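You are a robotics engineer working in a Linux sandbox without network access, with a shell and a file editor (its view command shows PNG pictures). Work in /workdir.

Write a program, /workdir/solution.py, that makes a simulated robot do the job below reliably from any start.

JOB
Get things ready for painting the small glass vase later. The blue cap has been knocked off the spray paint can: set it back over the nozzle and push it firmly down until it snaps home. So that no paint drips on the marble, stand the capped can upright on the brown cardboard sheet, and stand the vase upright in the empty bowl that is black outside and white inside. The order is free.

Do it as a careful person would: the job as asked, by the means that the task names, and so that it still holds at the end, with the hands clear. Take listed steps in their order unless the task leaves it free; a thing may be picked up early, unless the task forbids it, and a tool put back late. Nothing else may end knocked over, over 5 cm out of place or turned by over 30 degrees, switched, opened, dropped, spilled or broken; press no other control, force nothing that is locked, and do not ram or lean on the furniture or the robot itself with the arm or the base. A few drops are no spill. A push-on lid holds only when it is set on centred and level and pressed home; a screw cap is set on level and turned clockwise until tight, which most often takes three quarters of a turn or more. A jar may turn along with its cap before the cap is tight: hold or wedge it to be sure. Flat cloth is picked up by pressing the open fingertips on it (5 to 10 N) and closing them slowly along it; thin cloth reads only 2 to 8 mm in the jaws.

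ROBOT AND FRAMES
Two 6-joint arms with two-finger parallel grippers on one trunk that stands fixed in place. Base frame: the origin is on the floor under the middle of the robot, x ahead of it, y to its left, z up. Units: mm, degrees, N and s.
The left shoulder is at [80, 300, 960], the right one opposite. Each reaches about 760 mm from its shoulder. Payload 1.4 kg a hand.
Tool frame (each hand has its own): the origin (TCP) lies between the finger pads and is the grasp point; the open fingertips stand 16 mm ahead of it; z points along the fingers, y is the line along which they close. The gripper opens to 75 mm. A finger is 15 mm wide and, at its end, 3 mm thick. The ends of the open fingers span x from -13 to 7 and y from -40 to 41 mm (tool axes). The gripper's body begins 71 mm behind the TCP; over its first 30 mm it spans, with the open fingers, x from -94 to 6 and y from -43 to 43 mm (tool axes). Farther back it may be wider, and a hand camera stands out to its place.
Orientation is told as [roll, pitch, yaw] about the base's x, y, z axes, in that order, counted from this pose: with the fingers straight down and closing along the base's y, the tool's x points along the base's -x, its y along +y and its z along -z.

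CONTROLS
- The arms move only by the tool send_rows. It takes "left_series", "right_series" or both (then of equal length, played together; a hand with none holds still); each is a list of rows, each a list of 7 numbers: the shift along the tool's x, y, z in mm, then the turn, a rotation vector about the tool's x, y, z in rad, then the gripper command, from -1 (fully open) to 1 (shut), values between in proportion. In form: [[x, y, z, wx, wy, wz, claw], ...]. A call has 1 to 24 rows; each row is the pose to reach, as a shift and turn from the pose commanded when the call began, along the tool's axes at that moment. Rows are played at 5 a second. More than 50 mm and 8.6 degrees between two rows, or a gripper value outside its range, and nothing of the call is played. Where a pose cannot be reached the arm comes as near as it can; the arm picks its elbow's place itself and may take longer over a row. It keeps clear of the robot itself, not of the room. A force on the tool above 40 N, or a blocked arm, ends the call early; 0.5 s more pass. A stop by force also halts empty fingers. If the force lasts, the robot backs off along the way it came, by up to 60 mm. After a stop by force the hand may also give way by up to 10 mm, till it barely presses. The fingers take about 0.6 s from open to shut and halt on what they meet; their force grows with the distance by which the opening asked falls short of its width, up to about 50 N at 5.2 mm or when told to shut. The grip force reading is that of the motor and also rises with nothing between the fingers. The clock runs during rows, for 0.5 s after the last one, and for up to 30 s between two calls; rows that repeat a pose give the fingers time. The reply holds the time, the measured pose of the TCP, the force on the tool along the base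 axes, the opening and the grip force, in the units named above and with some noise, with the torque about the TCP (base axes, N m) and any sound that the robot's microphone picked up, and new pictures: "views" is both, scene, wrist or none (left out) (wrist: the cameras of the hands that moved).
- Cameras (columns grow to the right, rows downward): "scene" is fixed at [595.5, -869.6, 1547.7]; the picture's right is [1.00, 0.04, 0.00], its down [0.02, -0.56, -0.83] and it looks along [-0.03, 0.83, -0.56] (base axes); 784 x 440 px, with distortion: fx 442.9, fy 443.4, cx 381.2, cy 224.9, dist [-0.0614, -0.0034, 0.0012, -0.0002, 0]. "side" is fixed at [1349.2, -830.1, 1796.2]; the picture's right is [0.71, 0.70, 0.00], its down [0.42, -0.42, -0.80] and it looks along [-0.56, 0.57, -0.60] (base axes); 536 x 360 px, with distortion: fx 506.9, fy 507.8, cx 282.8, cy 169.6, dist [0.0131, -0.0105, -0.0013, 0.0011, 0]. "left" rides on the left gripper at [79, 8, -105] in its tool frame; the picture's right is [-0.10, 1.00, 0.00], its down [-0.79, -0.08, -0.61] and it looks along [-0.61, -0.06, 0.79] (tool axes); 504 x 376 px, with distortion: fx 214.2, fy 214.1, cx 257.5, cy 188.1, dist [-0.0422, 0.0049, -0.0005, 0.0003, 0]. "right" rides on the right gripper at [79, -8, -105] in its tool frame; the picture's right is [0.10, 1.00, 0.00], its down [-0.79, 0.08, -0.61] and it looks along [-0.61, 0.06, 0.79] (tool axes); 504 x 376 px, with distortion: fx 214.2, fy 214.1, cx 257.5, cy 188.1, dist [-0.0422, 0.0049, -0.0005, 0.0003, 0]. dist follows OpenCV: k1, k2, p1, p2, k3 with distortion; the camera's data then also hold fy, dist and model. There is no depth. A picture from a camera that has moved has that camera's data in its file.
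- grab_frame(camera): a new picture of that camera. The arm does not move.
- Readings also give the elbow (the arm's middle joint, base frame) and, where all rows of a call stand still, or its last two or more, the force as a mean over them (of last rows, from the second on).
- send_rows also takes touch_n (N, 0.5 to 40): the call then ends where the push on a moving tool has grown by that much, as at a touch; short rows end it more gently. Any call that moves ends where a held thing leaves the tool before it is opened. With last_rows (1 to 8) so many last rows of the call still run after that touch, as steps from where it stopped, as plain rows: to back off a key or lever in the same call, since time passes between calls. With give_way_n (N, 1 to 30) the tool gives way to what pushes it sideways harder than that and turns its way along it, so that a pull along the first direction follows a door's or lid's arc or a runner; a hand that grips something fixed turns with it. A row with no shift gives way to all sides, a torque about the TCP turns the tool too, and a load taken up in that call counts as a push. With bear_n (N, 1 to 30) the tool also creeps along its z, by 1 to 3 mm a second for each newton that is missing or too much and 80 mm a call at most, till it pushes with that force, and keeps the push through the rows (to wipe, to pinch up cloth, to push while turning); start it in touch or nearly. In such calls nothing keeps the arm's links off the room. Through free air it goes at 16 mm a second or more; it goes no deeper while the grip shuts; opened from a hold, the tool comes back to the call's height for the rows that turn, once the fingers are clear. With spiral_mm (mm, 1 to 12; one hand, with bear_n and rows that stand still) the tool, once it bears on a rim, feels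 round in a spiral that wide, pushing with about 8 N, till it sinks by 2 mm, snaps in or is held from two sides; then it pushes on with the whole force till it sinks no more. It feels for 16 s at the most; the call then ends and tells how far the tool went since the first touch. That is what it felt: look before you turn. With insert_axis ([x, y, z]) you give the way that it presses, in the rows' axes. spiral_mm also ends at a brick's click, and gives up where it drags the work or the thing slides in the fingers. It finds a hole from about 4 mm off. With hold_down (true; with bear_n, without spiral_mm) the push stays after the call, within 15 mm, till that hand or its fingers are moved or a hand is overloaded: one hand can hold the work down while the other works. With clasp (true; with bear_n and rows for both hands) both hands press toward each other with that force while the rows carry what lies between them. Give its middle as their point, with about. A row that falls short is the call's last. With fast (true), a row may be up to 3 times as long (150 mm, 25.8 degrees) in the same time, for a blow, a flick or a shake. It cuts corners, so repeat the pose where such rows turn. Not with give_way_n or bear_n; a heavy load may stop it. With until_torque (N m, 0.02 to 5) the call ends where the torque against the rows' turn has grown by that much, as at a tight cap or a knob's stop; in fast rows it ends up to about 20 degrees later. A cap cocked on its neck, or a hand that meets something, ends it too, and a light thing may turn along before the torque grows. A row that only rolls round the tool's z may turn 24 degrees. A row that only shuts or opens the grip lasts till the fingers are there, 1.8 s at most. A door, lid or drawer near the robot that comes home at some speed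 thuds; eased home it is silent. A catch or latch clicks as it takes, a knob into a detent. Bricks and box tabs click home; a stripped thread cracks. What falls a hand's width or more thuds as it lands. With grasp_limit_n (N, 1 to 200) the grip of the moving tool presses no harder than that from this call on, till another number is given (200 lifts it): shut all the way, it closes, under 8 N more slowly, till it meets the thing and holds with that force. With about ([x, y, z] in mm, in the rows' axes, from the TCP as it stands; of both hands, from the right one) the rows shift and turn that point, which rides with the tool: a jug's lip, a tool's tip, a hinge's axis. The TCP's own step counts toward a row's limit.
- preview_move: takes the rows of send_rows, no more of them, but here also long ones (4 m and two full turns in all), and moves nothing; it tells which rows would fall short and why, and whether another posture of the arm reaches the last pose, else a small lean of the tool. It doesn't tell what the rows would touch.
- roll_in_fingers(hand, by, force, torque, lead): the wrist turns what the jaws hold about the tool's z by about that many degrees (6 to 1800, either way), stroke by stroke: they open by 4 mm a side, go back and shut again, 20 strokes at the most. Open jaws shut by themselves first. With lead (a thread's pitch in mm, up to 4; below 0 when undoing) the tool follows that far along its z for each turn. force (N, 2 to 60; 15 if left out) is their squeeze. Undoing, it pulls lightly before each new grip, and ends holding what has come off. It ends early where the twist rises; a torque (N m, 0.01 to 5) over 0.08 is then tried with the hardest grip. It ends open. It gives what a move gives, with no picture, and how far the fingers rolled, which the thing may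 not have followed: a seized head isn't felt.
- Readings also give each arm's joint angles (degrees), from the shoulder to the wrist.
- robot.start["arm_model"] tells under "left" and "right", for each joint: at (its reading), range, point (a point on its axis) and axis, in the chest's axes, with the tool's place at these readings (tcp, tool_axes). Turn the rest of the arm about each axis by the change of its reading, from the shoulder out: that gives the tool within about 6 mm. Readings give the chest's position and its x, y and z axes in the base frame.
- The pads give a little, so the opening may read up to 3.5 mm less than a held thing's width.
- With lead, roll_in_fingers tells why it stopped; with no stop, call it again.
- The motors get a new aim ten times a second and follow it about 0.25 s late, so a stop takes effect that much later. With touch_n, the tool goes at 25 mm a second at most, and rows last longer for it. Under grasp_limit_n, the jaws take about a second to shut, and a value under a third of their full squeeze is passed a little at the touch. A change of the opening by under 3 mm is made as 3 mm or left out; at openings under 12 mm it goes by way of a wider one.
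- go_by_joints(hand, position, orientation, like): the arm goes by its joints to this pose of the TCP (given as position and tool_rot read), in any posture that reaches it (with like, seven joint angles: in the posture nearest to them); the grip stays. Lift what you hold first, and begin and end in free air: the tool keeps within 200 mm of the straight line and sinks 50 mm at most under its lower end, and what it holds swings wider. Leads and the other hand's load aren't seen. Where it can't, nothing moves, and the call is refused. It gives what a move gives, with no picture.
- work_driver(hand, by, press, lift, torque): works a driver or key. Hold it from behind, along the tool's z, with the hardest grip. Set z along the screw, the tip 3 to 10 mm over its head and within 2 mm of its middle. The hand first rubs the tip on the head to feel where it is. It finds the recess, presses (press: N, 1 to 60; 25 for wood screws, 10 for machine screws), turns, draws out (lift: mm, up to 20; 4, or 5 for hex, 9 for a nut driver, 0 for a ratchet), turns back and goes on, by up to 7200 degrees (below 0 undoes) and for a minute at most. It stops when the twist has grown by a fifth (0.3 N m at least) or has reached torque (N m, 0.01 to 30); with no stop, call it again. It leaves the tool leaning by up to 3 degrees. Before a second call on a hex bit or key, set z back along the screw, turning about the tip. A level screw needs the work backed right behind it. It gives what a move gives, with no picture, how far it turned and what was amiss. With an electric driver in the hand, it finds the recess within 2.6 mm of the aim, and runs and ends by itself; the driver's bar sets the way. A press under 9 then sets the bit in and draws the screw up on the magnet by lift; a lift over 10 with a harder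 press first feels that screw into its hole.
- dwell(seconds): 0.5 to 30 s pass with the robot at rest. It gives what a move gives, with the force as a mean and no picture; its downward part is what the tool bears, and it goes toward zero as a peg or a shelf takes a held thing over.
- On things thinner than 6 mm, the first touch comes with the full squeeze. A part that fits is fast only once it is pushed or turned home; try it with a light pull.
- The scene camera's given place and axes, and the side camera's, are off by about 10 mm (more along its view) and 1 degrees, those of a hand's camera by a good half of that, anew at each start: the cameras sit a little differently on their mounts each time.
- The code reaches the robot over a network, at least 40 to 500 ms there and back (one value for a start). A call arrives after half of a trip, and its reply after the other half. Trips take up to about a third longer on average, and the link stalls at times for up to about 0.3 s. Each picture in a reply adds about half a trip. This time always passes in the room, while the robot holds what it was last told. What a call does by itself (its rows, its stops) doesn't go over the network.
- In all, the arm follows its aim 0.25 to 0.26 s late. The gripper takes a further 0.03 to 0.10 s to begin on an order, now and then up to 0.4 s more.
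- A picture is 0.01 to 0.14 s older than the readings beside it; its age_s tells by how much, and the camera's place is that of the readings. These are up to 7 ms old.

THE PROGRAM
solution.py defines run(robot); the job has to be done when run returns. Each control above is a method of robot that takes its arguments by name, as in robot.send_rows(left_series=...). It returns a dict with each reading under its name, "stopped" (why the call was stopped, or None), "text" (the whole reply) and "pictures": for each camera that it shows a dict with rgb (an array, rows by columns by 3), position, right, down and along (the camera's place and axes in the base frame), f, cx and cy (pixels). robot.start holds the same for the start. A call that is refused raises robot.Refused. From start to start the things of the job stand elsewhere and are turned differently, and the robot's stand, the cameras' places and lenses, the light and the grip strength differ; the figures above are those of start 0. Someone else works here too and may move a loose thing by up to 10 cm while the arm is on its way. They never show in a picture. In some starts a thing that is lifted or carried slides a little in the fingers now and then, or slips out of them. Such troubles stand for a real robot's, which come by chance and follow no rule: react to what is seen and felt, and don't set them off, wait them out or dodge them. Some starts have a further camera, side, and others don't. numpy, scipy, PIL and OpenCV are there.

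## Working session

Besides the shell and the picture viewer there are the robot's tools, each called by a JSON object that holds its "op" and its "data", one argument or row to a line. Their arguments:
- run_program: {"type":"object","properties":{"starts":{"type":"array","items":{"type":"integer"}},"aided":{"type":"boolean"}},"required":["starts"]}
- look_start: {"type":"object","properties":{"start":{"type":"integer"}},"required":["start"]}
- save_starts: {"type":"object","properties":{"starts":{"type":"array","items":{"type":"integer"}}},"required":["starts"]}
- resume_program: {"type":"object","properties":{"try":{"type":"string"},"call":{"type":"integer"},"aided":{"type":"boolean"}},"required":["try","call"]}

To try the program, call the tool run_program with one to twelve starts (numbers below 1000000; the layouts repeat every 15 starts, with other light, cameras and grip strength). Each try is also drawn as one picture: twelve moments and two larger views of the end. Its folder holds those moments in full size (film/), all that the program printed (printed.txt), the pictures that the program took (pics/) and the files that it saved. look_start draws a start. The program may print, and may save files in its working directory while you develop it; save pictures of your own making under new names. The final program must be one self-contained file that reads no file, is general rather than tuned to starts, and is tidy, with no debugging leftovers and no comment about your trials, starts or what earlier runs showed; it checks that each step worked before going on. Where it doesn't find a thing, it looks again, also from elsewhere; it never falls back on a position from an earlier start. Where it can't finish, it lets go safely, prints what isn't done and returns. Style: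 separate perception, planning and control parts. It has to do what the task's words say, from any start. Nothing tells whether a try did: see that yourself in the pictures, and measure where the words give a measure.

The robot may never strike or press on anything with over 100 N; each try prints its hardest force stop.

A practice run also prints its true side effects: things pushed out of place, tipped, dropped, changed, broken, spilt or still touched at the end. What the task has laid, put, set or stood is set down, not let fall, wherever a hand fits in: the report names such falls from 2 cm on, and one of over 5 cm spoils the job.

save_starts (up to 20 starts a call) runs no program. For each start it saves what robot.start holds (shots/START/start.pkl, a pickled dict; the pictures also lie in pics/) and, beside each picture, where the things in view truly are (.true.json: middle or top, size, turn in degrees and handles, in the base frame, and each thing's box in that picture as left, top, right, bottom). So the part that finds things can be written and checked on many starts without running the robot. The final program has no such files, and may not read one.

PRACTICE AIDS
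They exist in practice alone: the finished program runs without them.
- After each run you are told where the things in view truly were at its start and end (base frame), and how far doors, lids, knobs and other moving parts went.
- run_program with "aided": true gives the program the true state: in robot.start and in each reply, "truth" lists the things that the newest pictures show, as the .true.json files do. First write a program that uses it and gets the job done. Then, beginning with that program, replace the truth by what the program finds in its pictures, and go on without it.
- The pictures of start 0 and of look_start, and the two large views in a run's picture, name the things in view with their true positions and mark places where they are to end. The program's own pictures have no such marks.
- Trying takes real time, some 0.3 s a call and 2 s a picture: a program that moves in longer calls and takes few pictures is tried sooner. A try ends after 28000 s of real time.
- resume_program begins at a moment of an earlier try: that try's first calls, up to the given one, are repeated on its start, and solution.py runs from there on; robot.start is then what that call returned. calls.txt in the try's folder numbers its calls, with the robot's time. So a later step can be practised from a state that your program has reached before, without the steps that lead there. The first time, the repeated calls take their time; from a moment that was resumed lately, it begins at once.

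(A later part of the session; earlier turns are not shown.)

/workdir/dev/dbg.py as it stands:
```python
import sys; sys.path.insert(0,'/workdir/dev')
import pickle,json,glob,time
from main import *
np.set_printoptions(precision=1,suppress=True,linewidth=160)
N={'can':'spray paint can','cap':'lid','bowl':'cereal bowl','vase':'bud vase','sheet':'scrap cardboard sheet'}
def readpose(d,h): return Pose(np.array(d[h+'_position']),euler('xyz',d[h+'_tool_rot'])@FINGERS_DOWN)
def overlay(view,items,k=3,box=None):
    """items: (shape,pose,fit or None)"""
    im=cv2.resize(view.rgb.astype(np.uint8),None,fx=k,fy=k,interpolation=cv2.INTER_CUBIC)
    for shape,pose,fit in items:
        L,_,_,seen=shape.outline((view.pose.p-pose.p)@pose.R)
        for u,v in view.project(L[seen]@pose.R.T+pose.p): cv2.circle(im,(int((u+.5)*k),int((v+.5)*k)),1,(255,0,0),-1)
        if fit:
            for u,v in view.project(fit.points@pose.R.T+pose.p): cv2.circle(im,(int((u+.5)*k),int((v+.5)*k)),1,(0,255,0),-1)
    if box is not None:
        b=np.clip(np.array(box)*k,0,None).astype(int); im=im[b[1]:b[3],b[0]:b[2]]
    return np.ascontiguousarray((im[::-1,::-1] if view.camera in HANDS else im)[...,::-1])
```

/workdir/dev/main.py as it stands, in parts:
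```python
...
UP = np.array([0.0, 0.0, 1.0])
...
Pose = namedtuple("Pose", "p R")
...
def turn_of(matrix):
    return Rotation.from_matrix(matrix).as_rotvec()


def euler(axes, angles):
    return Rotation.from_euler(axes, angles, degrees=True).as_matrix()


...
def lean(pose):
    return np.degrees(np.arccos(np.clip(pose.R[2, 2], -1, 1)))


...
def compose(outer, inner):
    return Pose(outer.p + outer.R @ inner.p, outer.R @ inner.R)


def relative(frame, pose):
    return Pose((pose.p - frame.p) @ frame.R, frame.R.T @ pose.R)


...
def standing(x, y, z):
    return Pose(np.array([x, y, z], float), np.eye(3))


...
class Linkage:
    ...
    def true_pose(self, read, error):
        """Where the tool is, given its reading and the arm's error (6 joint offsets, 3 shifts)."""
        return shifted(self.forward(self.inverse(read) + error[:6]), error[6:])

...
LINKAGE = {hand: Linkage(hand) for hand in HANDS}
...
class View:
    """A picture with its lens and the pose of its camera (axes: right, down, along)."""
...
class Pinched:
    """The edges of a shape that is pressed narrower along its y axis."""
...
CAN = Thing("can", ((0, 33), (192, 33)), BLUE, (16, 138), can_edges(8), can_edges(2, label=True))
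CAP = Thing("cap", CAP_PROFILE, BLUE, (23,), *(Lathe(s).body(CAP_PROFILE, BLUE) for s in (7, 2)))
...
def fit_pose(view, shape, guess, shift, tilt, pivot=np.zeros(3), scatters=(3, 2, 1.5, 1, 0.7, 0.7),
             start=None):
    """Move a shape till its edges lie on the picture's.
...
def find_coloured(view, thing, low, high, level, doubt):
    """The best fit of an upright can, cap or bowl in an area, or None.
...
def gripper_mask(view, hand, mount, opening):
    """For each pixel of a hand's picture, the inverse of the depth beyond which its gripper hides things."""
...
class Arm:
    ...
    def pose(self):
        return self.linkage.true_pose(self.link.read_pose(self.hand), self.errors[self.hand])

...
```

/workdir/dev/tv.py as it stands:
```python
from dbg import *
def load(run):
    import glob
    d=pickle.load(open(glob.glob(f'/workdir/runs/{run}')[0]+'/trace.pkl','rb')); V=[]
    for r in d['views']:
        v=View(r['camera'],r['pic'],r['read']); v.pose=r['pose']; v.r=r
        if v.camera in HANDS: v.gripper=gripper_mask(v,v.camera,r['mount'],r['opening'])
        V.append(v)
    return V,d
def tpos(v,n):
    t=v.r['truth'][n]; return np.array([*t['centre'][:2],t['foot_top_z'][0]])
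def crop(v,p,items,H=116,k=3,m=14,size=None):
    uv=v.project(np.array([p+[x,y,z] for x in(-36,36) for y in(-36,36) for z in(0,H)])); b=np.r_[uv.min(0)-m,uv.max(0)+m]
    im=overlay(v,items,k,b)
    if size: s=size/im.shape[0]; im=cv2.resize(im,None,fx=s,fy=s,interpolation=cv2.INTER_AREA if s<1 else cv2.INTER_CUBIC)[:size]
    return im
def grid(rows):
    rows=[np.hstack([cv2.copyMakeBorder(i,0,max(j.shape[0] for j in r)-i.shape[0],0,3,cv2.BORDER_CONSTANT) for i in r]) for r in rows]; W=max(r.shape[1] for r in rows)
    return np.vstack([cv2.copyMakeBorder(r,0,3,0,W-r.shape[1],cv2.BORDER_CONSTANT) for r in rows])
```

{"op": "run_program", "data": {
  "starts": [102,103,104,105,106,107,108,109,110,111,112,113]
}}

```text
start 102: the program ran to its end; ended at 352 s after 200 calls; force stops 0; side effects: none; picture: runs/039_start102/film.png
truly, at the start (base frame, mm): spray paint can middle [596.0, -76.0, 998.0], turned -160.0 degrees; spray card top [545.0, -345.0, 913.0], turned 0.0 degrees; bud vase middle [437.0, 223.0, 968.0], turned -169.0 degrees; cereal bowl middle [617.0, 157.0, 944.0], turned 51.0 degrees; scrap cardboard sheet middle [545.0, -345.0, 912.0], turned 0.0 degrees; lid middle [470.0, -20.0, 933.0], turned -90.0 degrees; spray button middle [596.0, -76.0, 1096.0], slid to -0.0 (shut 0.0, open 3.0); left pot cupboard door middle [402.0, 381.0, 484.0], turned to 0.0 degrees (shut 0.0, open 108.0); clay plant pot middle [730.0, 400.0, 969.0], turned -90.0 degrees
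truly, at the end (base frame, mm): spray paint can middle [545.0, -341.0, 1002.0], turned 173.0 degrees; spray card top [545.0, -345.0, 913.0], turned 0.0 degrees; bud vase middle [615.0, 154.0, 976.0], turned -160.0 degrees; cereal bowl middle [617.0, 157.0, 944.0], turned 51.0 degrees; lid middle [545.0, -341.0, 1091.0], turned -130.0 degrees; scrap cardboard sheet middle [545.0, -345.0, 912.0], turned 0.0 degrees; clay plant pot middle [730.0, 400.0, 969.0], turned -90.0 degrees
truly, parts that move: spray button slides from 0 (shut) to 3 (open) mm: -0 at the start, -0 to -0 on the way, -0 at the end; left pot cupboard door turns from 0 (shut) to 108 (open) degrees: 0 at the start, 0 to 0 on the way, 0 at the end; top tool unit drawer slides from 0 (shut) to 475 (open) mm: 0 at the start, 0 to 0 on the way, 0 at the end; kitchen scale tare button slides from 0 (shut) to 2 (open) mm: -0 at the start, -0 to -0 on the way, -0 at the end
Done.

start 103: the program ran to its end; ended at 344 s after 242 calls; force stops 0; side effects: none; picture: runs/039_start103/film.png
truly, at the start (base frame, mm): spray paint can middle [706.0, -121.0, 998.0], turned 64.0 degrees; spray card top [720.0, -361.0, 913.0], turned -5.0 degrees; bud vase middle [545.0, 136.0, 968.0], turned -165.0 degrees; cereal bowl middle [722.0, 181.0, 944.0], turned 95.0 degrees; scrap cardboard sheet middle [720.0, -361.0, 912.0], turned -5.0 degrees; lid middle [620.0, -20.0, 933.0], turned -90.0 degrees; spray button middle [706.0, -121.0, 1096.0], slid to -0.0 (shut 0.0, open 3.0); left pot cupboard door middle [552.0, 381.0, 484.0], turned to 0.0 degrees (shut 0.0, open 108.0)
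truly, at the end (base frame, mm): spray paint can middle [723.0, -363.0, 1002.0], turned 43.0 degrees; spray card top [720.0, -361.0, 913.0], turned -5.0 degrees; bud vase middle [720.0, 172.0, 976.0], turned -156.0 degrees; cereal bowl middle [722.0, 181.0, 944.0], turned 95.0 degrees; lid middle [723.0, -363.0, 1091.0], turned -123.0 degrees; scrap cardboard sheet middle [720.0, -361.0, 912.0], turned -5.0 degrees
truly, parts that move: spray button slides from 0 (shut) to 3 (open) mm: -0 at the start, -0 to -0 on the way, -0 at the end; left pot cupboard door turns from 0 (shut) to 108 (open) degrees: 0 at the start, 0 to 0 on the way, 0 at the end; top tool unit drawer slides from 0 (shut) to 475 (open) mm: 0 at the start, 0 to 0 on the way, 0 at the end; kitchen scale tare button slides from 0 (shut) to 2 (open) mm: -0 at the start, -0 to -0 on the way, -0 at the end
Done.

start 104: the program ran to its end; ended at 417 s after 241 calls; force stops 0; side effects: none; picture: runs/039_start104/film.png
truly, at the start (base frame, mm): spray paint can middle [605.0, -62.0, 998.0], turned -27.0 degrees; spray card top [581.0, -315.0, 913.0], turned -179.0 degrees; bud vase middle [431.0, 201.0, 968.0], turned 1.0 degrees; cereal bowl middle [653.0, 143.0, 944.0], turned -81.0 degrees; scrap cardboard sheet middle [581.0, -315.0, 912.0], turned -179.0 degrees; lid middle [520.0, 30.0, 933.0], turned -90.0 degrees; top tool unit drawer middle [649.0, -517.0, 771.0], slid to 0.0 (shut 0.0, open 475.0); potting scoop middle [550.0, -650.0, 931.0], turned 0.0 degrees; spray button middle [605.0, -62.0, 1096.0], slid to -0.0 (shut 0.0, open 3.0); left pot cupboard door middle [452.0, 431.0, 484.0], turned to 0.0 degrees (shut 0.0, open 108.0)
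truly, at the end (base frame, mm): spray paint can middle [579.0, -311.0, 1002.0], turned -52.0 degrees; spray card top [581.0, -315.0, 913.0], turned -179.0 degrees; bud vase middle [653.0, 135.0, 976.0], turned 0.0 degrees; cereal bowl middle [653.0, 143.0, 944.0], turned -81.0 degrees; lid middle [579.0, -311.0, 1091.0], turned -128.0 degrees; scrap cardboard sheet middle [581.0, -315.0, 912.0], turned -179.0 degrees
truly, parts that move: top tool unit drawer slides from 0 (shut) to 475 (open) mm: 0 at the start, 0 to 0 on the way, 0 at the end; spray button slides from 0 (shut) to 3 (open) mm: -0 at the start, -0 to -0 on the way, -0 at the end; left pot cupboard door turns from 0 (shut) to 108 (open) degrees: 0 at the start, 0 to 0 on the way, 0 at the end; kitchen scale tare button slides from 0 (shut) to 2 (open) mm: -0 at the start, -0 to -0 on the way, -0 at the end
Setback: the vase is not where it was
Done.

start 105: the program ran to its end; ended at 307 s after 207 calls; force stops 0; side effects: none; picture: runs/039_start105/film.png
truly, at the start (base frame, mm): spray paint can middle [724.0, -92.0, 998.0], turned 108.0 degrees; spray card top [655.0, -349.0, 913.0], turned -175.0 degrees; bud vase middle [530.0, 47.0, 968.0], turned 87.0 degrees; cereal bowl middle [770.0, 229.0, 944.0], turned 3.0 degrees; scrap cardboard sheet middle [655.0, -349.0, 912.0], turned -175.0 degrees; lid middle [620.0, -20.0, 933.0], turned -90.0 degrees; left pot cupboard door middle [552.0, 381.0, 484.0], turned to 0.0 degrees (shut 0.0, open 108.0); spray button middle [724.0, -92.0, 1096.0], slid to -0.0 (shut 0.0, open 3.0)
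truly, at the end (base frame, mm): spray paint can middle [615.0, -350.0, 1002.0], turned 86.0 degrees; spray card top [655.0, -349.0, 913.0], turned -175.0 degrees; bud vase middle [772.0, 218.0, 976.0], turned 109.0 degrees; cereal bowl middle [770.0, 229.0, 944.0], turned 3.0 degrees; lid middle [615.0, -350.0, 1091.0], turned -133.0 degrees; scrap cardboard sheet middle [655.0, -349.0, 912.0], turned -175.0 degrees
truly, parts that move: left pot cupboard door turns from 0 (shut) to 108 (open) degrees: 0 at the start, 0 to 0 on the way, 0 at the end; spray button slides from 0 (shut) to 3 (open) mm: -0 at the start, -0 to -0 on the way, -0 at the end; top tool unit drawer slides from 0 (shut) to 475 (open) mm: 0 at the start, 0 to 0 on the way, 0 at the end; kitchen scale tare button slides from 0 (shut) to 2 (open) mm: -0 at the start, -0 to -0 on the way, -0 at the end
Done.

start 106: the program ran to its end; ended at 346 s after 199 calls; force stops 0; side effects: none; picture: runs/039_start106/film.png
truly, at the start (base frame, mm): spray paint can middle [493.0, -118.0, 998.0], turned 122.0 degrees; spray card top [645.0, -345.0, 913.0], turned 0.0 degrees; bud vase middle [488.0, 81.0, 968.0], turned -139.0 degrees; cereal bowl middle [696.0, 52.0, 944.0], turned 177.0 degrees; scrap cardboard sheet middle [645.0, -345.0, 912.0], turned 0.0 degrees; spray button middle [493.0, -118.0, 1096.0], slid to -0.0 (shut 0.0, open 3.0); lid middle [570.0, -20.0, 933.0], turned -90.0 degrees; top tool unit drawer middle [699.0, -567.0, 771.0], slid to 0.0 (shut 0.0, open 475.0); left pot cupboard door middle [502.0, 381.0, 484.0], turned to 0.0 degrees (shut 0.0, open 108.0); potting scoop middle [600.0, -700.0, 931.0], turned 0.0 degrees
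truly, at the end (base frame, mm): spray paint can middle [613.0, -340.0, 1002.0], turned 95.0 degrees; spray card top [645.0, -345.0, 913.0], turned 0.0 degrees; bud vase middle [690.0, 47.0, 976.0], turned -133.0 degrees; cereal bowl middle [696.0, 52.0, 944.0], turned 177.0 degrees; lid middle [613.0, -340.0, 1091.0], turned -115.0 degrees; scrap cardboard sheet middle [645.0, -345.0, 912.0], turned 0.0 degrees
truly, parts that move: spray button slides from 0 (shut) to 3 (open) mm: -0 at the start, -0 to -0 on the way, -0 at the end; top tool unit drawer slides from 0 (shut) to 475 (open) mm: 0 at the start, 0 to 0 on the way, 0 at the end; left pot cupboard door turns from 0 (shut) to 108 (open) degrees: 0 at the start, 0 to 0 on the way, 0 at the end; kitchen scale tare button slides from 0 (shut) to 2 (open) mm: -0 at the start, -0 to -0 on the way, -0 at the end
Done.

start 107: the program ran to its end; ended at 303 s after 198 calls; force stops 0; side effects: none; picture: runs/039_start107/film.png
truly, at the start (base frame, mm): spray paint can middle [604.0, -118.0, 998.0], turned 162.0 degrees; spray card top [602.0, -376.0, 913.0], turned -179.0 degrees; bud vase middle [523.0, 183.0, 968.0], turned -102.0 degrees; cereal bowl middle [685.0, 194.0, 944.0], turned 51.0 degrees; scrap cardboard sheet middle [602.0, -376.0, 912.0], turned -179.0 degrees; lid middle [570.0, -20.0, 933.0], turned -90.0 degrees; spray button middle [604.0, -118.0, 1096.0], slid to -0.0 (shut 0.0, open 3.0); left pot cupboard door middle [502.0, 381.0, 484.0], turned to 0.0 degrees (shut 0.0, open 108.0)
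truly, at the end (base frame, mm): spray paint can middle [603.0, -376.0, 1002.0], turned 136.0 degrees; spray card top [602.0, -376.0, 913.0], turned -179.0 degrees; bud vase middle [684.0, 188.0, 976.0], turned -98.0 degrees; cereal bowl middle [685.0, 194.0, 944.0], turned 51.0 degrees; lid middle [603.0, -376.0, 1091.0], turned -127.0 degrees; scrap cardboard sheet middle [602.0, -376.0, 912.0], turned -179.0 degrees
truly, parts that move: spray button slides from 0 (shut) to 3 (open) mm: -0 at the start, -0 to -0 on the way, -0 at the end; left pot cupboard door turns from 0 (shut) to 108 (open) degrees: 0 at the start, 0 to 0 on the way, 0 at the end; top tool unit drawer slides from 0 (shut) to 475 (open) mm: 0 at the start, 0 to 0 on the way, 0 at the end; kitchen scale tare button slides from 0 (shut) to 2 (open) mm: -0 at the start, -0 to -0 on the way, -0 at the end
Done.

start 108: the program ran to its end; ended at 326 s after 201 calls; force stops 0; side effects: none; picture: runs/039_start108/film.png
truly, at the start (base frame, mm): spray paint can middle [624.0, -171.0, 998.0], turned -75.0 degrees; spray card top [702.0, -400.0, 913.0], turned -3.0 degrees; bud vase middle [564.0, 101.0, 968.0], turned -87.0 degrees; cereal bowl middle [723.0, 60.0, 944.0], turned -90.0 degrees; scrap cardboard sheet middle [702.0, -400.0, 912.0], turned -3.0 degrees; lid middle [620.0, -70.0, 933.0], turned -90.0 degrees; spray button middle [624.0, -171.0, 1096.0], slid to -0.0 (shut 0.0, open 3.0); left pot cupboard door middle [552.0, 331.0, 484.0], turned to 0.0 degrees (shut 0.0, open 108.0)
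truly, at the end (base frame, mm): spray paint can middle [703.0, -396.0, 1002.0], turned -96.0 degrees; spray card top [702.0, -400.0, 913.0], turned -3.0 degrees; bud vase middle [717.0, 52.0, 976.0], turned -85.0 degrees; cereal bowl middle [723.0, 60.0, 944.0], turned -90.0 degrees; lid middle [703.0, -396.0, 1091.0], turned -97.0 degrees; scrap cardboard sheet middle [702.0, -400.0, 912.0], turned -3.0 degrees
truly, parts that move: spray button slides from 0 (shut) to 3 (open) mm: -0 at the start, -0 to -0 on the way, -0 at the end; left pot cupboard door turns from 0 (shut) to 108 (open) degrees: 0 at the start, 0 to 0 on the way, 0 at the end; top tool unit drawer slides from 0 (shut) to 475 (open) mm: 0 at the start, 0 to 0 on the way, 0 at the end; kitchen scale tare button slides from 0 (shut) to 2 (open) mm: -0 at the start, -0 to -0 on the way, -0 at the end
Done.

start 109: the program ran to its end; ended at 518 s after 268 calls; force stops 0; side effects: none; picture: runs/039_start109/film.png
truly, at the start (base frame, mm): spray paint can middle [531.0, -155.0, 998.0], turned -101.0 degrees; spray card top [545.0, -345.0, 913.0], turned 0.0 degrees; bud vase middle [561.0, 76.0, 968.0], turned 90.0 degrees; cereal bowl middle [548.0, 254.0, 944.0], turned 147.0 degrees; scrap cardboard sheet middle [545.0, -345.0, 912.0], turned 0.0 degrees; lid middle [470.0, -20.0, 933.0], turned -90.0 degrees; spray button middle [531.0, -155.0, 1096.0], slid to -0.0 (shut 0.0, open 3.0); left pot cupboard door middle [402.0, 381.0, 484.0], turned to 0.0 degrees (shut 0.0, open 108.0)
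truly, at the end (base frame, mm): spray paint can middle [545.0, -345.0, 1002.0], turned -123.0 degrees; spray card top [545.0, -345.0, 913.0], turned 0.0 degrees; bud vase middle [552.0, 251.0, 976.0], turned 105.0 degrees; cereal bowl middle [548.0, 254.0, 944.0], turned 147.0 degrees; lid middle [545.0, -345.0, 1091.0], turned -133.0 degrees; scrap cardboard sheet middle [545.0, -345.0, 912.0], turned 0.0 degrees; clay plant pot middle [730.0, 400.0, 969.0], turned -90.0 degrees
truly, parts that move: spray button slides from 0 (shut) to 3 (open) mm: -0 at the start, -0 to -0 on the way, -0 at the end; left pot cupboard door turns from 0 (shut) to 108 (open) degrees: 0 at the start, 0 to 0 on the way, 0 at the end; top tool unit drawer slides from 0 (shut) to 475 (open) mm: 0 at the start, 0 to 0 on the way, 0 at the end; kitchen scale tare button slides from 0 (shut) to 2 (open) mm: -0 at the start, -0 to -0 on the way, -0 at the end
Setback: the vase is not where it was
Setback: the vase is not where it was
Done.

start 110: the program ran to its end; ended at 384 s after 242 calls; force stops 0; side effects: none; picture: runs/039_start110/film.png
truly, at the start (base frame, mm): spray paint can middle [505.0, -114.0, 998.0], turned -135.0 degrees; spray card top [645.0, -345.0, 913.0], turned 0.0 degrees; bud vase middle [520.0, 191.0, 968.0], turned -61.0 degrees; cereal bowl middle [671.0, 164.0, 944.0], turned -83.0 degrees; scrap cardboard sheet middle [645.0, -345.0, 912.0], turned 0.0 degrees; spray button middle [505.0, -114.0, 1096.0], slid to -0.0 (shut 0.0, open 3.0); lid middle [570.0, -20.0, 933.0], turned -90.0 degrees; top tool unit drawer middle [699.0, -567.0, 771.0], slid to 0.0 (shut 0.0, open 475.0); left pot cupboard door middle [502.0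, 381.0, 484.0], turned to 0.0 degrees (shut 0.0, open 108.0); potting scoop middle [600.0, -700.0, 931.0], turned 0.0 degrees
truly, at the end (base frame, mm): spray paint can middle [615.0, -341.0, 1002.0], turned -162.0 degrees; spray card top [645.0, -345.0, 913.0], turned 0.0 degrees; bud vase middle [670.0, 155.0, 976.0], turned -64.0 degrees; cereal bowl middle [671.0, 164.0, 944.0], turned -83.0 degrees; lid middle [615.0, -341.0, 1091.0], turned -123.0 degrees; scrap cardboard sheet middle [645.0, -345.0, 912.0], turned 0.0 degrees
truly, parts that move: spray button slides from 0 (shut) to 3 (open) mm: -0 at the start, -0 to -0 on the way, -0 at the end; top tool unit drawer slides from 0 (shut) to 475 (open) mm: 0 at the start, 0 to 0 on the way, 0 at the end; left pot cupboard door turns from 0 (shut) to 108 (open) degrees: 0 at the start, 0 to 0 on the way, 0 at the end; kitchen scale tare button slides from 0 (shut) to 2 (open) mm: -0 at the start, -0 to -0 on the way, -0 at the end
Setback: the vase is not where it was
Done.

start 111: the program ran to its end; ended at 365 s after 240 calls; force stops 0; side effects: none; picture: runs/039_start111/film.png
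truly, at the start (base frame, mm): spray paint can middle [549.0, -117.0, 998.0], turned 16.0 degrees; spray card top [595.0, -345.0, 913.0], turned 0.0 degrees; bud vase middle [633.0, 61.0, 968.0], turned 123.0 degrees; cereal bowl middle [561.0, 250.0, 944.0], turned 158.0 degrees; scrap cardboard sheet middle [595.0, -345.0, 912.0], turned 0.0 degrees; lid middle [520.0, -20.0, 933.0], turned -90.0 degrees; spray button middle [549.0, -117.0, 1096.0], slid to -0.0 (shut 0.0, open 3.0); left pot cupboard door middle [452.0, 381.0, 484.0], turned to 0.0 degrees (shut 0.0, open 108.0); top tool unit drawer middle [649.0, -567.0, 771.0], slid to 0.0 (shut 0.0, open 475.0)
truly, at the end (base frame, mm): spray paint can middle [592.0, -343.0, 1002.0], turned -9.0 degrees; spray card top [595.0, -345.0, 913.0], turned 0.0 degrees; bud vase middle [559.0, 245.0, 976.0], turned 144.0 degrees; cereal bowl middle [561.0, 250.0, 944.0], turned 158.0 degrees; lid middle [592.0, -343.0, 1091.0], turned -132.0 degrees; scrap cardboard sheet middle [595.0, -345.0, 912.0], turned 0.0 degrees
truly, parts that move: spray button slides from 0 (shut) to 3 (open) mm: -0 at the start, -0 to -0 on the way, -0 at the end; left pot cupboard door turns from 0 (shut) to 108 (open) degrees: 0 at the start, 0 to 0 on the way, 0 at the end; top tool unit drawer slides from 0 (shut) to 475 (open) mm: 0 at the start, 0 to 0 on the way, 0 at the end; kitchen scale tare button slides from 0 (shut) to 2 (open) mm: -0 at the start, -0 to -0 on the way, -0 at the end
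Setback: the vase is not where it was
Done.

start 112: the program ran to its end; ended at 792 s after 590 calls; force stops 0; side effects: none; picture: runs/039_start112/film.png
truly, at the start (base frame, mm): spray paint can middle [558.0, -64.0, 998.0], turned 59.0 degrees; spray card top [713.0, -317.0, 913.0], turned -178.0 degrees; bud vase middle [534.0, 220.0, 968.0], turned -135.0 degrees; cereal bowl middle [711.0, 260.0, 944.0], turned 36.0 degrees; scrap cardboard sheet middle [713.0, -317.0, 912.0], turned -178.0 degrees; spray button middle [558.0, -64.0, 1096.0], slid to -0.0 (shut 0.0, open 3.0); lid middle [620.0, 30.0, 933.0], turned -90.0 degrees; potting scoop middle [650.0, -650.0, 931.0], turned 0.0 degrees; top tool unit drawer middle [749.0, -517.0, 771.0], slid to 0.0 (shut 0.0, open 475.0)
truly, at the end (base frame, mm): spray paint can middle [683.0, -286.0, 1002.0], turned 36.0 degrees; spray card top [713.0, -317.0, 913.0], turned -178.0 degrees; bud vase middle [712.0, 254.0, 976.0], turned -130.0 degrees; cereal bowl middle [711.0, 260.0, 944.0], turned 36.0 degrees; lid middle [675.0, -287.0, 1092.0], turned -118.0 degrees; scrap cardboard sheet middle [713.0, -317.0, 912.0], turned -178.0 degrees
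truly, parts that move: spray button slides from 0 (shut) to 3 (open) mm: -0 at the start, -0 to -0 on the way, -0 at the end; top tool unit drawer slides from 0 (shut) to 475 (open) mm: 0 at the start, 0 to 0 on the way, 0 at the end; kitchen scale tare button slides from 0 (shut) to 2 (open) mm: -0 at the start, -0 to -0 on the way, -0 at the end
Setback: stopped in row 8 (right hand): the arm was blocked; the commanded pose is now the measured one
Setback: the cap is not where it was
Setback: the capped can is not where it was
Setback: the capped can is not where it was
Setback: the capped can is not where it was
Setback: the capped can is not where it was
Setback: the capped can is not where it was
Setback: the capped can is not where it was
Setback: the capped can is not where it was
Setback: the capped can is not where it was
Setback: the capped can is not where it was
Setback: the capped can is not where it was
Not done: the cap is not snapped onto the can

start 113: the program ran to its end; ended at 562 s after 336 calls; force stops 0; side effects: none; picture: runs/039_start113/film.png
truly, at the start (base frame, mm): spray paint can middle [550.0, -112.0, 998.0], turned 153.0 degrees; spray card top [648.0, -348.0, 913.0], turned 178.0 degrees; bud vase middle [596.0, 207.0, 968.0], turned 88.0 degrees; cereal bowl middle [751.0, 143.0, 944.0], turned 123.0 degrees; scrap cardboard sheet middle [648.0, -348.0, 912.0], turned 178.0 degrees; spray button middle [550.0, -112.0, 1096.0], slid to -0.0 (shut 0.0, open 3.0); lid middle [620.0, -20.0, 933.0], turned -90.0 degrees; left pot cupboard door middle [552.0, 381.0, 484.0], turned to 0.0 degrees (shut 0.0, open 108.0)
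truly, at the end (base frame, mm): spray paint can middle [638.0, -342.0, 1002.0], turned 128.0 degrees; spray card top [648.0, -348.0, 913.0], turned 178.0 degrees; bud vase middle [747.0, 138.0, 976.0], turned 16.0 degrees; cereal bowl middle [751.0, 143.0, 944.0], turned 123.0 degrees; lid middle [638.0, -342.0, 1091.0], turned -121.0 degrees; scrap cardboard sheet middle [648.0, -348.0, 912.0], turned 178.0 degrees
truly, parts that move: spray button slides from 0 (shut) to 3 (open) mm: -0 at the start, -0 to -0 on the way, -0 at the end; left pot cupboard door turns from 0 (shut) to 108 (open) degrees: 0 at the start, 0 to 0 on the way, 0 at the end; top tool unit drawer slides from 0 (shut) to 475 (open) mm: 0 at the start, 0 to 0 on the way, 0 at the end; kitchen scale tare button slides from 0 (shut) to 2 (open) mm: -0 at the start, -0 to -0 on the way, -0 at the end
Setback: the vase is not where it was
Done.
```

```bash
cd /workdir/runs/039_start112; ls . film | head -40; ls pics | wc -l; sed -n 28,135p calls.txt | cut -c1-150
```

```text
.:
calls.txt
film
film.png
pics
printed.txt
solution.py

film:
00_0s.png
01_37s.png
02_96s.png
03_152s.png
04_212s.png
05_298s.png
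06_389s.png
07_504s.png
08_612s.png
09_695s.png
10_764s.png
11_792s.png
334
28 35.1 s dwell
29 35.1 s grab_frame
30 37.2 s send_rows
31 37.3 s grab_frame
32 37.4 s grab_frame
33 69.4 s send_rows
34 71.1 s send_rows
35 72.2 s dwell
36 72.2 s grab_frame
37 74.0 s send_rows
38 75.0 s dwell
39 75.1 s grab_frame
40 76.8 s send_rows
41 77.9 s dwell
42 78.0 s grab_frame
43 79.9 s send_rows
44 80.7 s send_rows
45 81.8 s dwell
46 81.8 s grab_frame
47 83.5 s send_rows
48 84.3 s send_rows
49 85.3 s dwell
50 85.4 s grab_frame
51 88.0 s send_rows
52 89.8 s send_rows
53 90.8 s dwell
54 90.9 s grab_frame
55 95.9 s send_rows
56 97.0 s dwell
57 97.0 s grab_frame
58 98.3 s send_rows
59 99.6 s send_rows
60 101.4 s send_rows
61 102.2 s send_rows
62 104.5 s send_rows
63 106.7 s send_rows
64 107.7 s dwell
65 107.8 s grab_frame
66 110.2 s send_rows
67 112.5 s send_rows
68 115.0 s send_rows
69 116.0 s dwell
70 116.1 s grab_frame
71 118.0 s send_rows
72 119.0 s dwell
73 119.1 s grab_frame
74 120.8 s send_rows
75 121.8 s dwell
76 121.9 s grab_frame
77 123.5 s send_rows
78 124.3 s send_rows
79 125.3 s dwell
80 125.4 s grab_frame
81 127.4 s send_rows
82 128.1 s send_rows
83 128.9 s send_rows
84 129.9 s dwell
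85 130.0 s grab_frame
86 133.1 s send_rows
87 134.7 s send_rows
88 135.9 s dwell
89 135.9 s grab_frame
90 139.2 s send_rows
91 142.1 s send_rows
92 143.2 s dwell
93 143.3 s grab_frame
94 147.6 s send_rows
95 148.4 s send_rows
96 149.4 s dwell
97 149.5 s grab_frame
98 152.0 s send_rows
99 153.0 s dwell
100 153.1 s grab_frame
101 154.7 s send_rows
102 155.7 s dwell
103 155.8 s grab_frame
104 157.2 s send_rows
105 158.8 s send_rows
106 160.0 s send_rows
107 160.7 s send_rows
108 161.8 s dwell
109 161.8 s grab_frame
110 163.4 s send_rows
111 165.0 s send_rows
112 166.4 s send_rows
113 167.7 s send_rows
114 169.1 s send_rows
115 170.4 s send_rows
116 171.5 s dwell
117 171.6 s grab_frame
118 173.4 s send_rows
119 175.0 s send_rows
120 176.3 s send_rows
121 177.9 s send_rows
122 179.7 s send_rows
123 181.2 s send_rows
124 182.3 s dwell
125 182.3 s grab_frame
126 184.5 s send_rows
127 186.4 s send_rows
128 188.2 s send_rows
129 189.9 s send_rows
130 191.7 s send_rows
131 193.7 s send_rows
132 194.4 s send_rows
133 196.6 s send_rows
134 199.2 s send_rows
135 200.0 s go_by_joints
```

View /workdir/runs/039_start112/film.png

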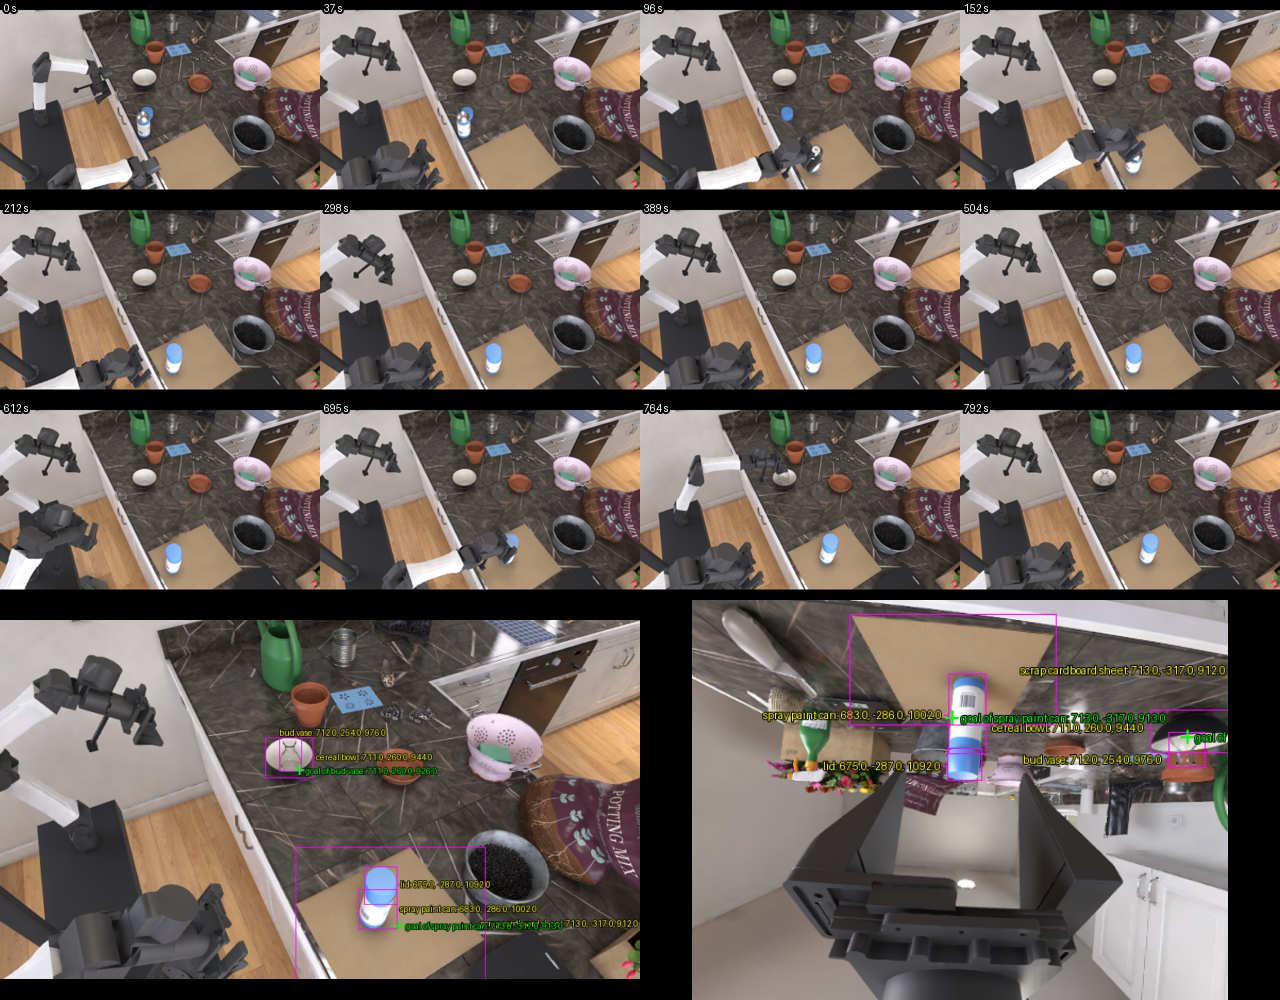

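```bash
cd /workdir/runs/039_start112; ls pics | grep right.png | sed -n 14,34p | tr '\n' ' '; sed -n 135,150p calls.txt | tr '\n' ';'; cat > /workdir/dev/c6.py <<'E'
import sys,cv2,numpy as np,glob
run=sys.argv[1]; ims=[]
for n in sys.argv[2:]:
    im=cv2.imread(glob.glob(f'/workdir/runs/{run}/pics/{n}*.png')[0])[::-1,::-1][:330,100:400].copy(); cv2.putText(im,n,(5,20),0,0.6,(0,0,255),2); ims.append(im)
while len(ims)%4: ims.append(ims[0]*0)
cv2.imwrite('/workdir/dev/o.png',np.vstack([np.hstack(ims[i:i+4]) for i in range(0,len(ims),4)]))
E
```

```text
084_right.png 087_right.png 091_right.png 095_right.png 101_right.png 106_right.png 111_right.png 115_right.png 119_right.png 122_right.png 129_right.png 138_right.png 147_right.png 166_right.png 170_right.png 173_right.png 177_right.png 180_right.png 186_right.png 190_right.png 198_right.png 135 200.0 s go_by_joints;136 202.2 s send_rows;137 204.4 s send_rows;138 206.0 s send_rows;139 207.5 s send_rows;140 209.2 s send_rows;141 210.2 s dwell;142 210.3 s grab_frame;143 212.2 s send_rows;144 213.2 s dwell;145 213.3 s grab_frame;146 215.1 s send_rows;147 216.2 s dwell;148 216.2 s grab_frame;149 218.2 s send_rows;150 219.0 s send_rows;
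```

```bash
cd /workdir/runs/039_start112; ls pics | grep right.png | sed -n 6,24p | tr '\n' ' '; cat pics/087_right.json | head -c 600; cd /workdir/dev; python3 c6.py 039_start112 067_right 071_right 074_right 077_right 084_right 087_right 091_right 095_right 101_right 106_right 111_right 115_right 2>&1 | tail -1
```

```text
043_right.png 047_right.png 050_right.png 055_right.png 059_right.png 064_right.png 068_right.png 078_right.png 084_right.png 087_right.png 091_right.png 095_right.png 101_right.png 106_right.png 111_right.png 115_right.png 119_right.png 122_right.png 129_right.png {"position": [408.9, -110.8, 1017.1], "right": [-0.5344, 0.8448, -0.0252], "down": [-0.0153, 0.0202, 0.9997], "along": [0.8451, 0.5346, 0.0021], "f": 214.2, "cx": 257.5, "cy": 188.1, "fy": 214.1, "dist": [-0.0422, 0.0049, -0.0005, 0.0003, 0], "model": "radial", "age_s": 0.044}IndexError: list index out of range
```

```bash
cd /workdir/runs/039_start112; for f in $(ls pics/*right.json | sed -n 12,30p); do python3 -c "
import json,sys; d=json.load(open('$f')); print('$f',d['position'],d['along'])"; done
```

```text
pics/068_right.json [483.0, -301.6, 1011.3] [0.9787, 0.0364, 0.2022]
pics/078_right.json [400.0, -303.1, 993.1] [0.9753, 0.0375, 0.2179]
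pics/084_right.json [366.1, -129.6, 1054.7] [0.8429, 0.5379, -0.0039]
pics/087_right.json [408.9, -110.8, 1017.1] [0.8451, 0.5346, 0.0021]
pics/091_right.json [440.5, -90.8, 978.1] [0.8449, 0.5349, 0.0013]
pics/095_right.json [473.8, -72.1, 943.3] [0.8445, 0.5355, 0.01]
pics/101_right.json [521.7, -46.6, 928.0] [0.8439, 0.5364, 0.0066]
pics/106_right.json [521.5, -46.5, 944.7] [0.8426, 0.5385, -0.0119]
pics/111_right.json [429.1, -221.2, 948.5] [0.9994, 0.0352, -0.005]
pics/115_right.json [431.0, -221.7, 1140.2] [0.9982, 0.0381, -0.0467]
pics/119_right.json [457.0, -303.1, 1146.1] [0.9982, 0.0348, -0.0486]
pics/122_right.json [480.2, -302.4, 1122.6] [0.9958, 0.0391, -0.0833]
pics/129_right.json [483.0, -302.0, 1115.1] [0.998, 0.0377, -0.0512]
pics/138_right.json [461.5, -301.9, 1123.7] [0.9864, 0.0371, -0.1602]
pics/147_right.json [463.0, -301.1, 1121.4] [0.9861, 0.0361, -0.162]
pics/166_right.json [294.0, -302.1, 1099.6] [0.9985, 0.0389, -0.0394]
pics/170_right.json [330.6, -300.1, 1048.8] [0.9992, 0.0403, -0.002]
pics/173_right.json [376.1, -300.0, 1031.5] [0.9989, 0.0376, -0.0261]
pics/177_right.json [440.4, -300.2, 962.3] [0.9226, 0.0414, 0.3836]
```

```bash
cd /workdir/dev; python3 c6.py 039_start112 101_right 106_right 111_right 115_right 119_right 122_right 129_right 138_right 147_right 166_right 173_right 198_right
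```

```text
(no output)
```

View /workdir/dev/o.png

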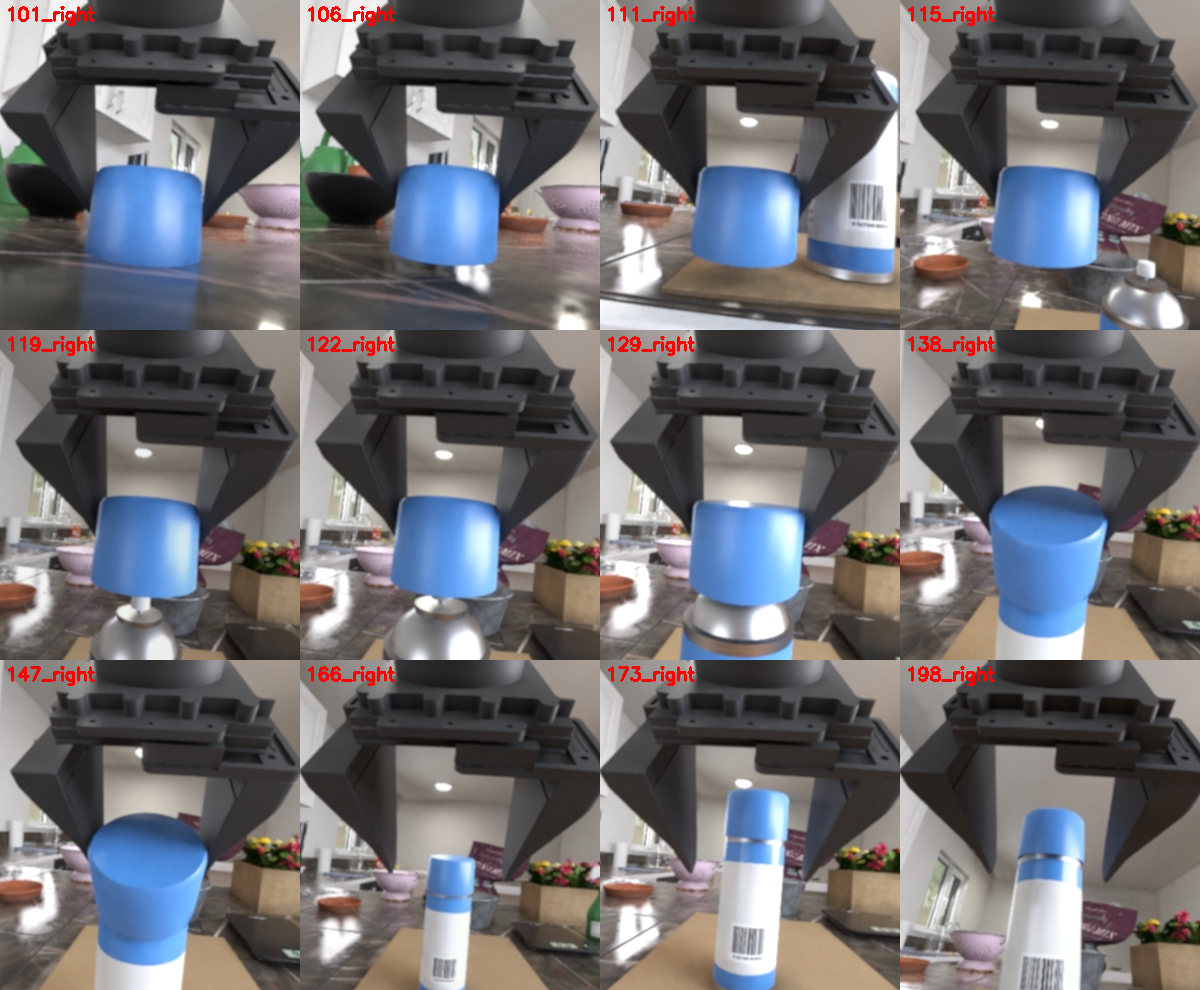

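```bash
cd /workdir/dev; cp trace.py ../solution.py
```

```text
(no output)
```

{"op": "run_program", "data": {
  "starts": [112],
  "aided": true
}}

```text
start 112: the program ran to its end; ended at 343 s after 249 calls; force stops 0; side effects: none; picture: runs/040_start112/film.png
truly, at the start (base frame, mm): spray paint can middle [558.0, -64.0, 998.0], turned 59.0 degrees; spray card top [713.0, -317.0, 913.0], turned -178.0 degrees; bud vase middle [534.0, 220.0, 968.0], turned -135.0 degrees; cereal bowl middle [711.0, 260.0, 944.0], turned 36.0 degrees; scrap cardboard sheet middle [713.0, -317.0, 912.0], turned -178.0 degrees; spray button middle [558.0, -64.0, 1096.0], slid to -0.0 (shut 0.0, open 3.0); lid middle [620.0, 30.0, 933.0], turned -90.0 degrees; potting scoop middle [650.0, -650.0, 931.0], turned 0.0 degrees; top tool unit drawer middle [749.0, -517.0, 771.0], slid to 0.0 (shut 0.0, open 475.0)
truly, at the end (base frame, mm): spray paint can middle [707.0, -312.0, 1002.0], turned 32.0 degrees; spray card top [713.0, -317.0, 913.0], turned -178.0 degrees; bud vase middle [712.0, 252.0, 976.0], turned -129.0 degrees; cereal bowl middle [711.0, 260.0, 944.0], turned 36.0 degrees; lid middle [708.0, -312.0, 1092.0], turned -122.0 degrees; scrap cardboard sheet middle [713.0, -317.0, 912.0], turned -178.0 degrees
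truly, parts that move: spray button slides from 0 (shut) to 3 (open) mm: -0 at the start, -0 to -0 on the way, -0 at the end; top tool unit drawer slides from 0 (shut) to 475 (open) mm: 0 at the start, 0 to 0 on the way, 0 at the end; kitchen scale tare button slides from 0 (shut) to 2 (open) mm: -0 at the start, -0 to -0 on the way, -0 at the end
>> 134 ['heard: snap']
>> 137 ['stopped in row 12 (right hand): the arm was blocked (hand on something outside); the commanded pose is now the measured one']
Done.
```

```bash
cd /workdir/dev; sed -n '/put_cap_on/,/can_is_on/p' ../runs/040_start112/trace.txt | cut -c1-170; cat > c7.py <<'E'
from tv import *
d=pickle.load(open('/workdir/runs/040_start112/trace.pkl','rb'))
r=[v for v in d['views'] if v['camera']=='right'][-1]; mount=r['mount']
ref=[v for v in d['views'] if v['camera']=='right'][12]
st=View('right',ref['pic'],ref['read']); stated=relative(ref['read'],st.stated)
import main
from scipy.optimize import least_squares
def err():
    def f(e):
        return np.concatenate([np.r_[(q:=compose(LINKAGE['right'].true_pose(v['read'],e),v['mount'])).p-v['pose'].p,100*turn_of(q.R@v['pose'].R.T)] for v in d['views'][10:] if v['camera']=='right'])
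    return least_squares(f,np.zeros(9)).x
e=err(); print(e)
for n in ('111','115','119','122','129','138','147'):
    p=json.load(open(f'/workdir/runs/039_start112/pics/{n}_right.json')); p['rgb']=cv2.imread(f'/workdir/runs/039_start112/pics/{n}_right.png')[...,::-1]
    v=View('right',p); inv=relative(stated,standing(0,0,0)); v.read=compose(v.stated,inv)
    tool=LINKAGE['right'].true_pose(v.read,e); v.pose=compose(tool,mount); v.gripper=gripper_mask(v,'right',mount,61)
    out=[n,'tool',tool.p,'pitch %.1f'%(180-lean(tool))]
    fits=[fit_pose(v,Pinched(CAP.fine,0.94),Pose(tool.p+[-6,0,0]-33*euler('y',t)[:,2],euler('y',t)),8,10,33*UP,(5,4,3,2,1.5,1,.7,.7)) for t in (0,-12,-24,-36)]
    b=max(filter(None,fits),key=lambda f:f.support); out+=['cap',b.pose.p,b.pose.R[:2,2]*57.3,round(b.support,2)]
    f=find_coloured(v,CAN,np.array([590,-320]),np.array([640,-280]),913,0.7); out+=['can',f and f.pose.p,f and round(f.support,2)]
    print(*out)
E
python3 c7.py
```

```text
 put_cap_on  [call 67 t 111.3 cpu 49]
 fetch  cap [ 600.1 -320.6 1068.2] [call 67 t 111.3 cpu 49]
   fetch right cap right p58 a30 r0 s0 [call 67 t 111.3 cpu 49]
    v16 ri sight cap 0.99 [632.5  25.8 910.9] T 620,30,910 /0 
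    v17 ri sight cap 1.00 [633.7  25.6 910.9] T 620,30,910 /0 
    v18 ri sight cap 0.99 [634.6  25.1 910.9] T 620,30,910 /0 
    v19 ri sight cap 1.00 [634.8  24.1 911. ] T 620,30,910 /0 
    v20 ri sight cap 1.00 [636.3  23.7 910.7] T 620,30,910 /0 
    lifted w 0.1 fr [0.9 6.2 4.8 5.7 1.4 2.4]
    v21 in_hand cap sup 0.90 [635.9  23.9 929. ] lean [ 0.6 -0.1] [0.7 0.3 0.6] o 60.0 T 618,29,926 /1
   carry_beside right can [call 91 t 137.8 cpu 50]
    staging [640.  27. 957.] [ 583. -224.  965.] aside [-22.  96.]
    v22 in_hand cap sup 0.87 [ 580.1 -224.2  934.5] lean [-2.7 -0.3] [ 1.  -0.1  0.2] o 60.0 T 566,-218,934 /2
    v22 ri sight can 0.84 [ 601.6 -321.7  911.9] T 589,-314,913 /0 
   carry_over right right p57 a-2 r0 s0 can [call 95 t 145.3 cpu 51]
    v23 in_hand cap sup 0.85 [ 581.3 -224.1 1122.4] lean [-0.8 -0.3] [-0.3 -0.1  0. ] o 60.0 T 569,-217,1123 /0
    v24 in_hand cap sup 0.87 [ 576.8 -320.2 1116.1] lean [0.4 0.2] [-0.1 -0.  -0. ] o 60.0 T 567,-313,1115 /1
    v25 in_hand cap sup 0.88 [ 596.  -321.  1103.9] lean [0.8 0. ] [-0.4  0.1 -0.1] o 65.4 T 584,-313,1095 /2
    v25 ri sight can 0.94 [ 602.8 -321.8  919.6] T 589,-314,913 /0 
    v26 in_hand cap sup 0.88 [ 603.6 -321.4 1098.6] lean [0.  0.1] [0.2 0.  0.1] o 65.4 T 592,-314,1098 /0
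    v26 ri sight can 0.94 [ 600.8 -321.8  914.4] T 589,-314,913 /0 
    v27 in_hand cap sup 0.88 [ 600.5 -321.4 1083.3] lean [ 1.8 -0. ] [-0.6 -0.  -0. ] o 65.4 T 591,-314,1081 /2
    v27 ri sight can 0.96 [ 599.7 -320.9  913.7] T 590,-314,913 /0 
    v28 in_hand cap sup 0.88 [ 599.3 -321.  1073. ] lean [0.4 0.2] [-0. -0. -0.] o 65.4 T 590,-314,1073 /1
    v28 ri sight can 0.98 [ 599.2 -320.3  913.2] T 590,-314,913 /0 
   set_down right  [call 116 t 167.7 cpu 52]
    push 1.5 [ 0.7 -0.3 -1.6]
    push 0.0 [ 0.7 -0.4  0.4]
    released can: T 590,-314,913 /0; cap: T 590,-314,1069 /0; vase: T 534,220,910 /0;
    v29 ri sight can 0.99 [ 598.4 -319.7  913.1] T 590,-314,913 /0 
    cap_on_can True T 590,-314,1069 /0
 press_cap  [call 123 t 176.6 cpu 52]
    v30 ri sight capped can 0.97 [ 599.5 -318.1  912.9] T 590,-314,913 /0 
    v31 ri sight capped can 0.96 [ 600.  -318.7  912.7] T 590,-314,913 /0 
    push 24.0 [ 1.1  0.2 -0.6]
   >> 134 193.9 ['heard: snap']
   >> 137 199.2 ['stopped in row 12 (right hand): the arm was blocked (hand on something outside); the commanded pose is now the measured one']
    v32 ri sight capped can 0.97 [ 598.3 -317.3  913.1] T 590,-314,913 /0 
 can_is_on_sheet  [call 144 t 209.4 cpu 53]
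[ -1.    0.3  -1.1  -4.7  -0.2  -3.4 -14.3   6.1  -1.6]
111 tool [ 566.4 -217.4  963.8] pitch 57.4 cap [ 563.4 -217.5  931.4] [-3.  -0.3] 0.86 can [ 614.5 -302.2  911.9] 0.91
115 tool [ 565.9 -218.  1148.8] pitch 55.0 cap [ 561.1 -218.5 1116.6] [-0.5  0.2] 0.85 can [ 611.  -301.7  911.9] 0.91
119 tool [ 590.3 -303.7 1154.3] pitch 55.0 cap [ 585.7 -304.3 1122.1] [-0.4  0.4] 0.88 can None None
122 tool [ 613.4 -302.8 1125.4] pitch 53.0 cap [ 607.4 -303.3 1093.3] [1.8 0. ] 0.9 can None None
129 tool [ 616.6 -302.6 1123.1] pitch 54.9 cap [ 607.8 -304.  1092. ] [-6.1 -0.1] 0.67 can [ 611.8 -302.6  915.3] 0.95
138 tool [ 594.7 -302.2 1115.1] pitch 48.6 cap [ 593.8 -302.9 1086.4] [-28.1  -0.6] 0.67 can [ 615.6 -301.3  919.8] 0.75
147 tool [ 596.2 -301.6 1112.5] pitch 48.5 cap [ 598.3 -302.2 1085.2] [-34.6  -0.7] 0.65 can [ 615.5 -300.1  914.6] 0.59
```

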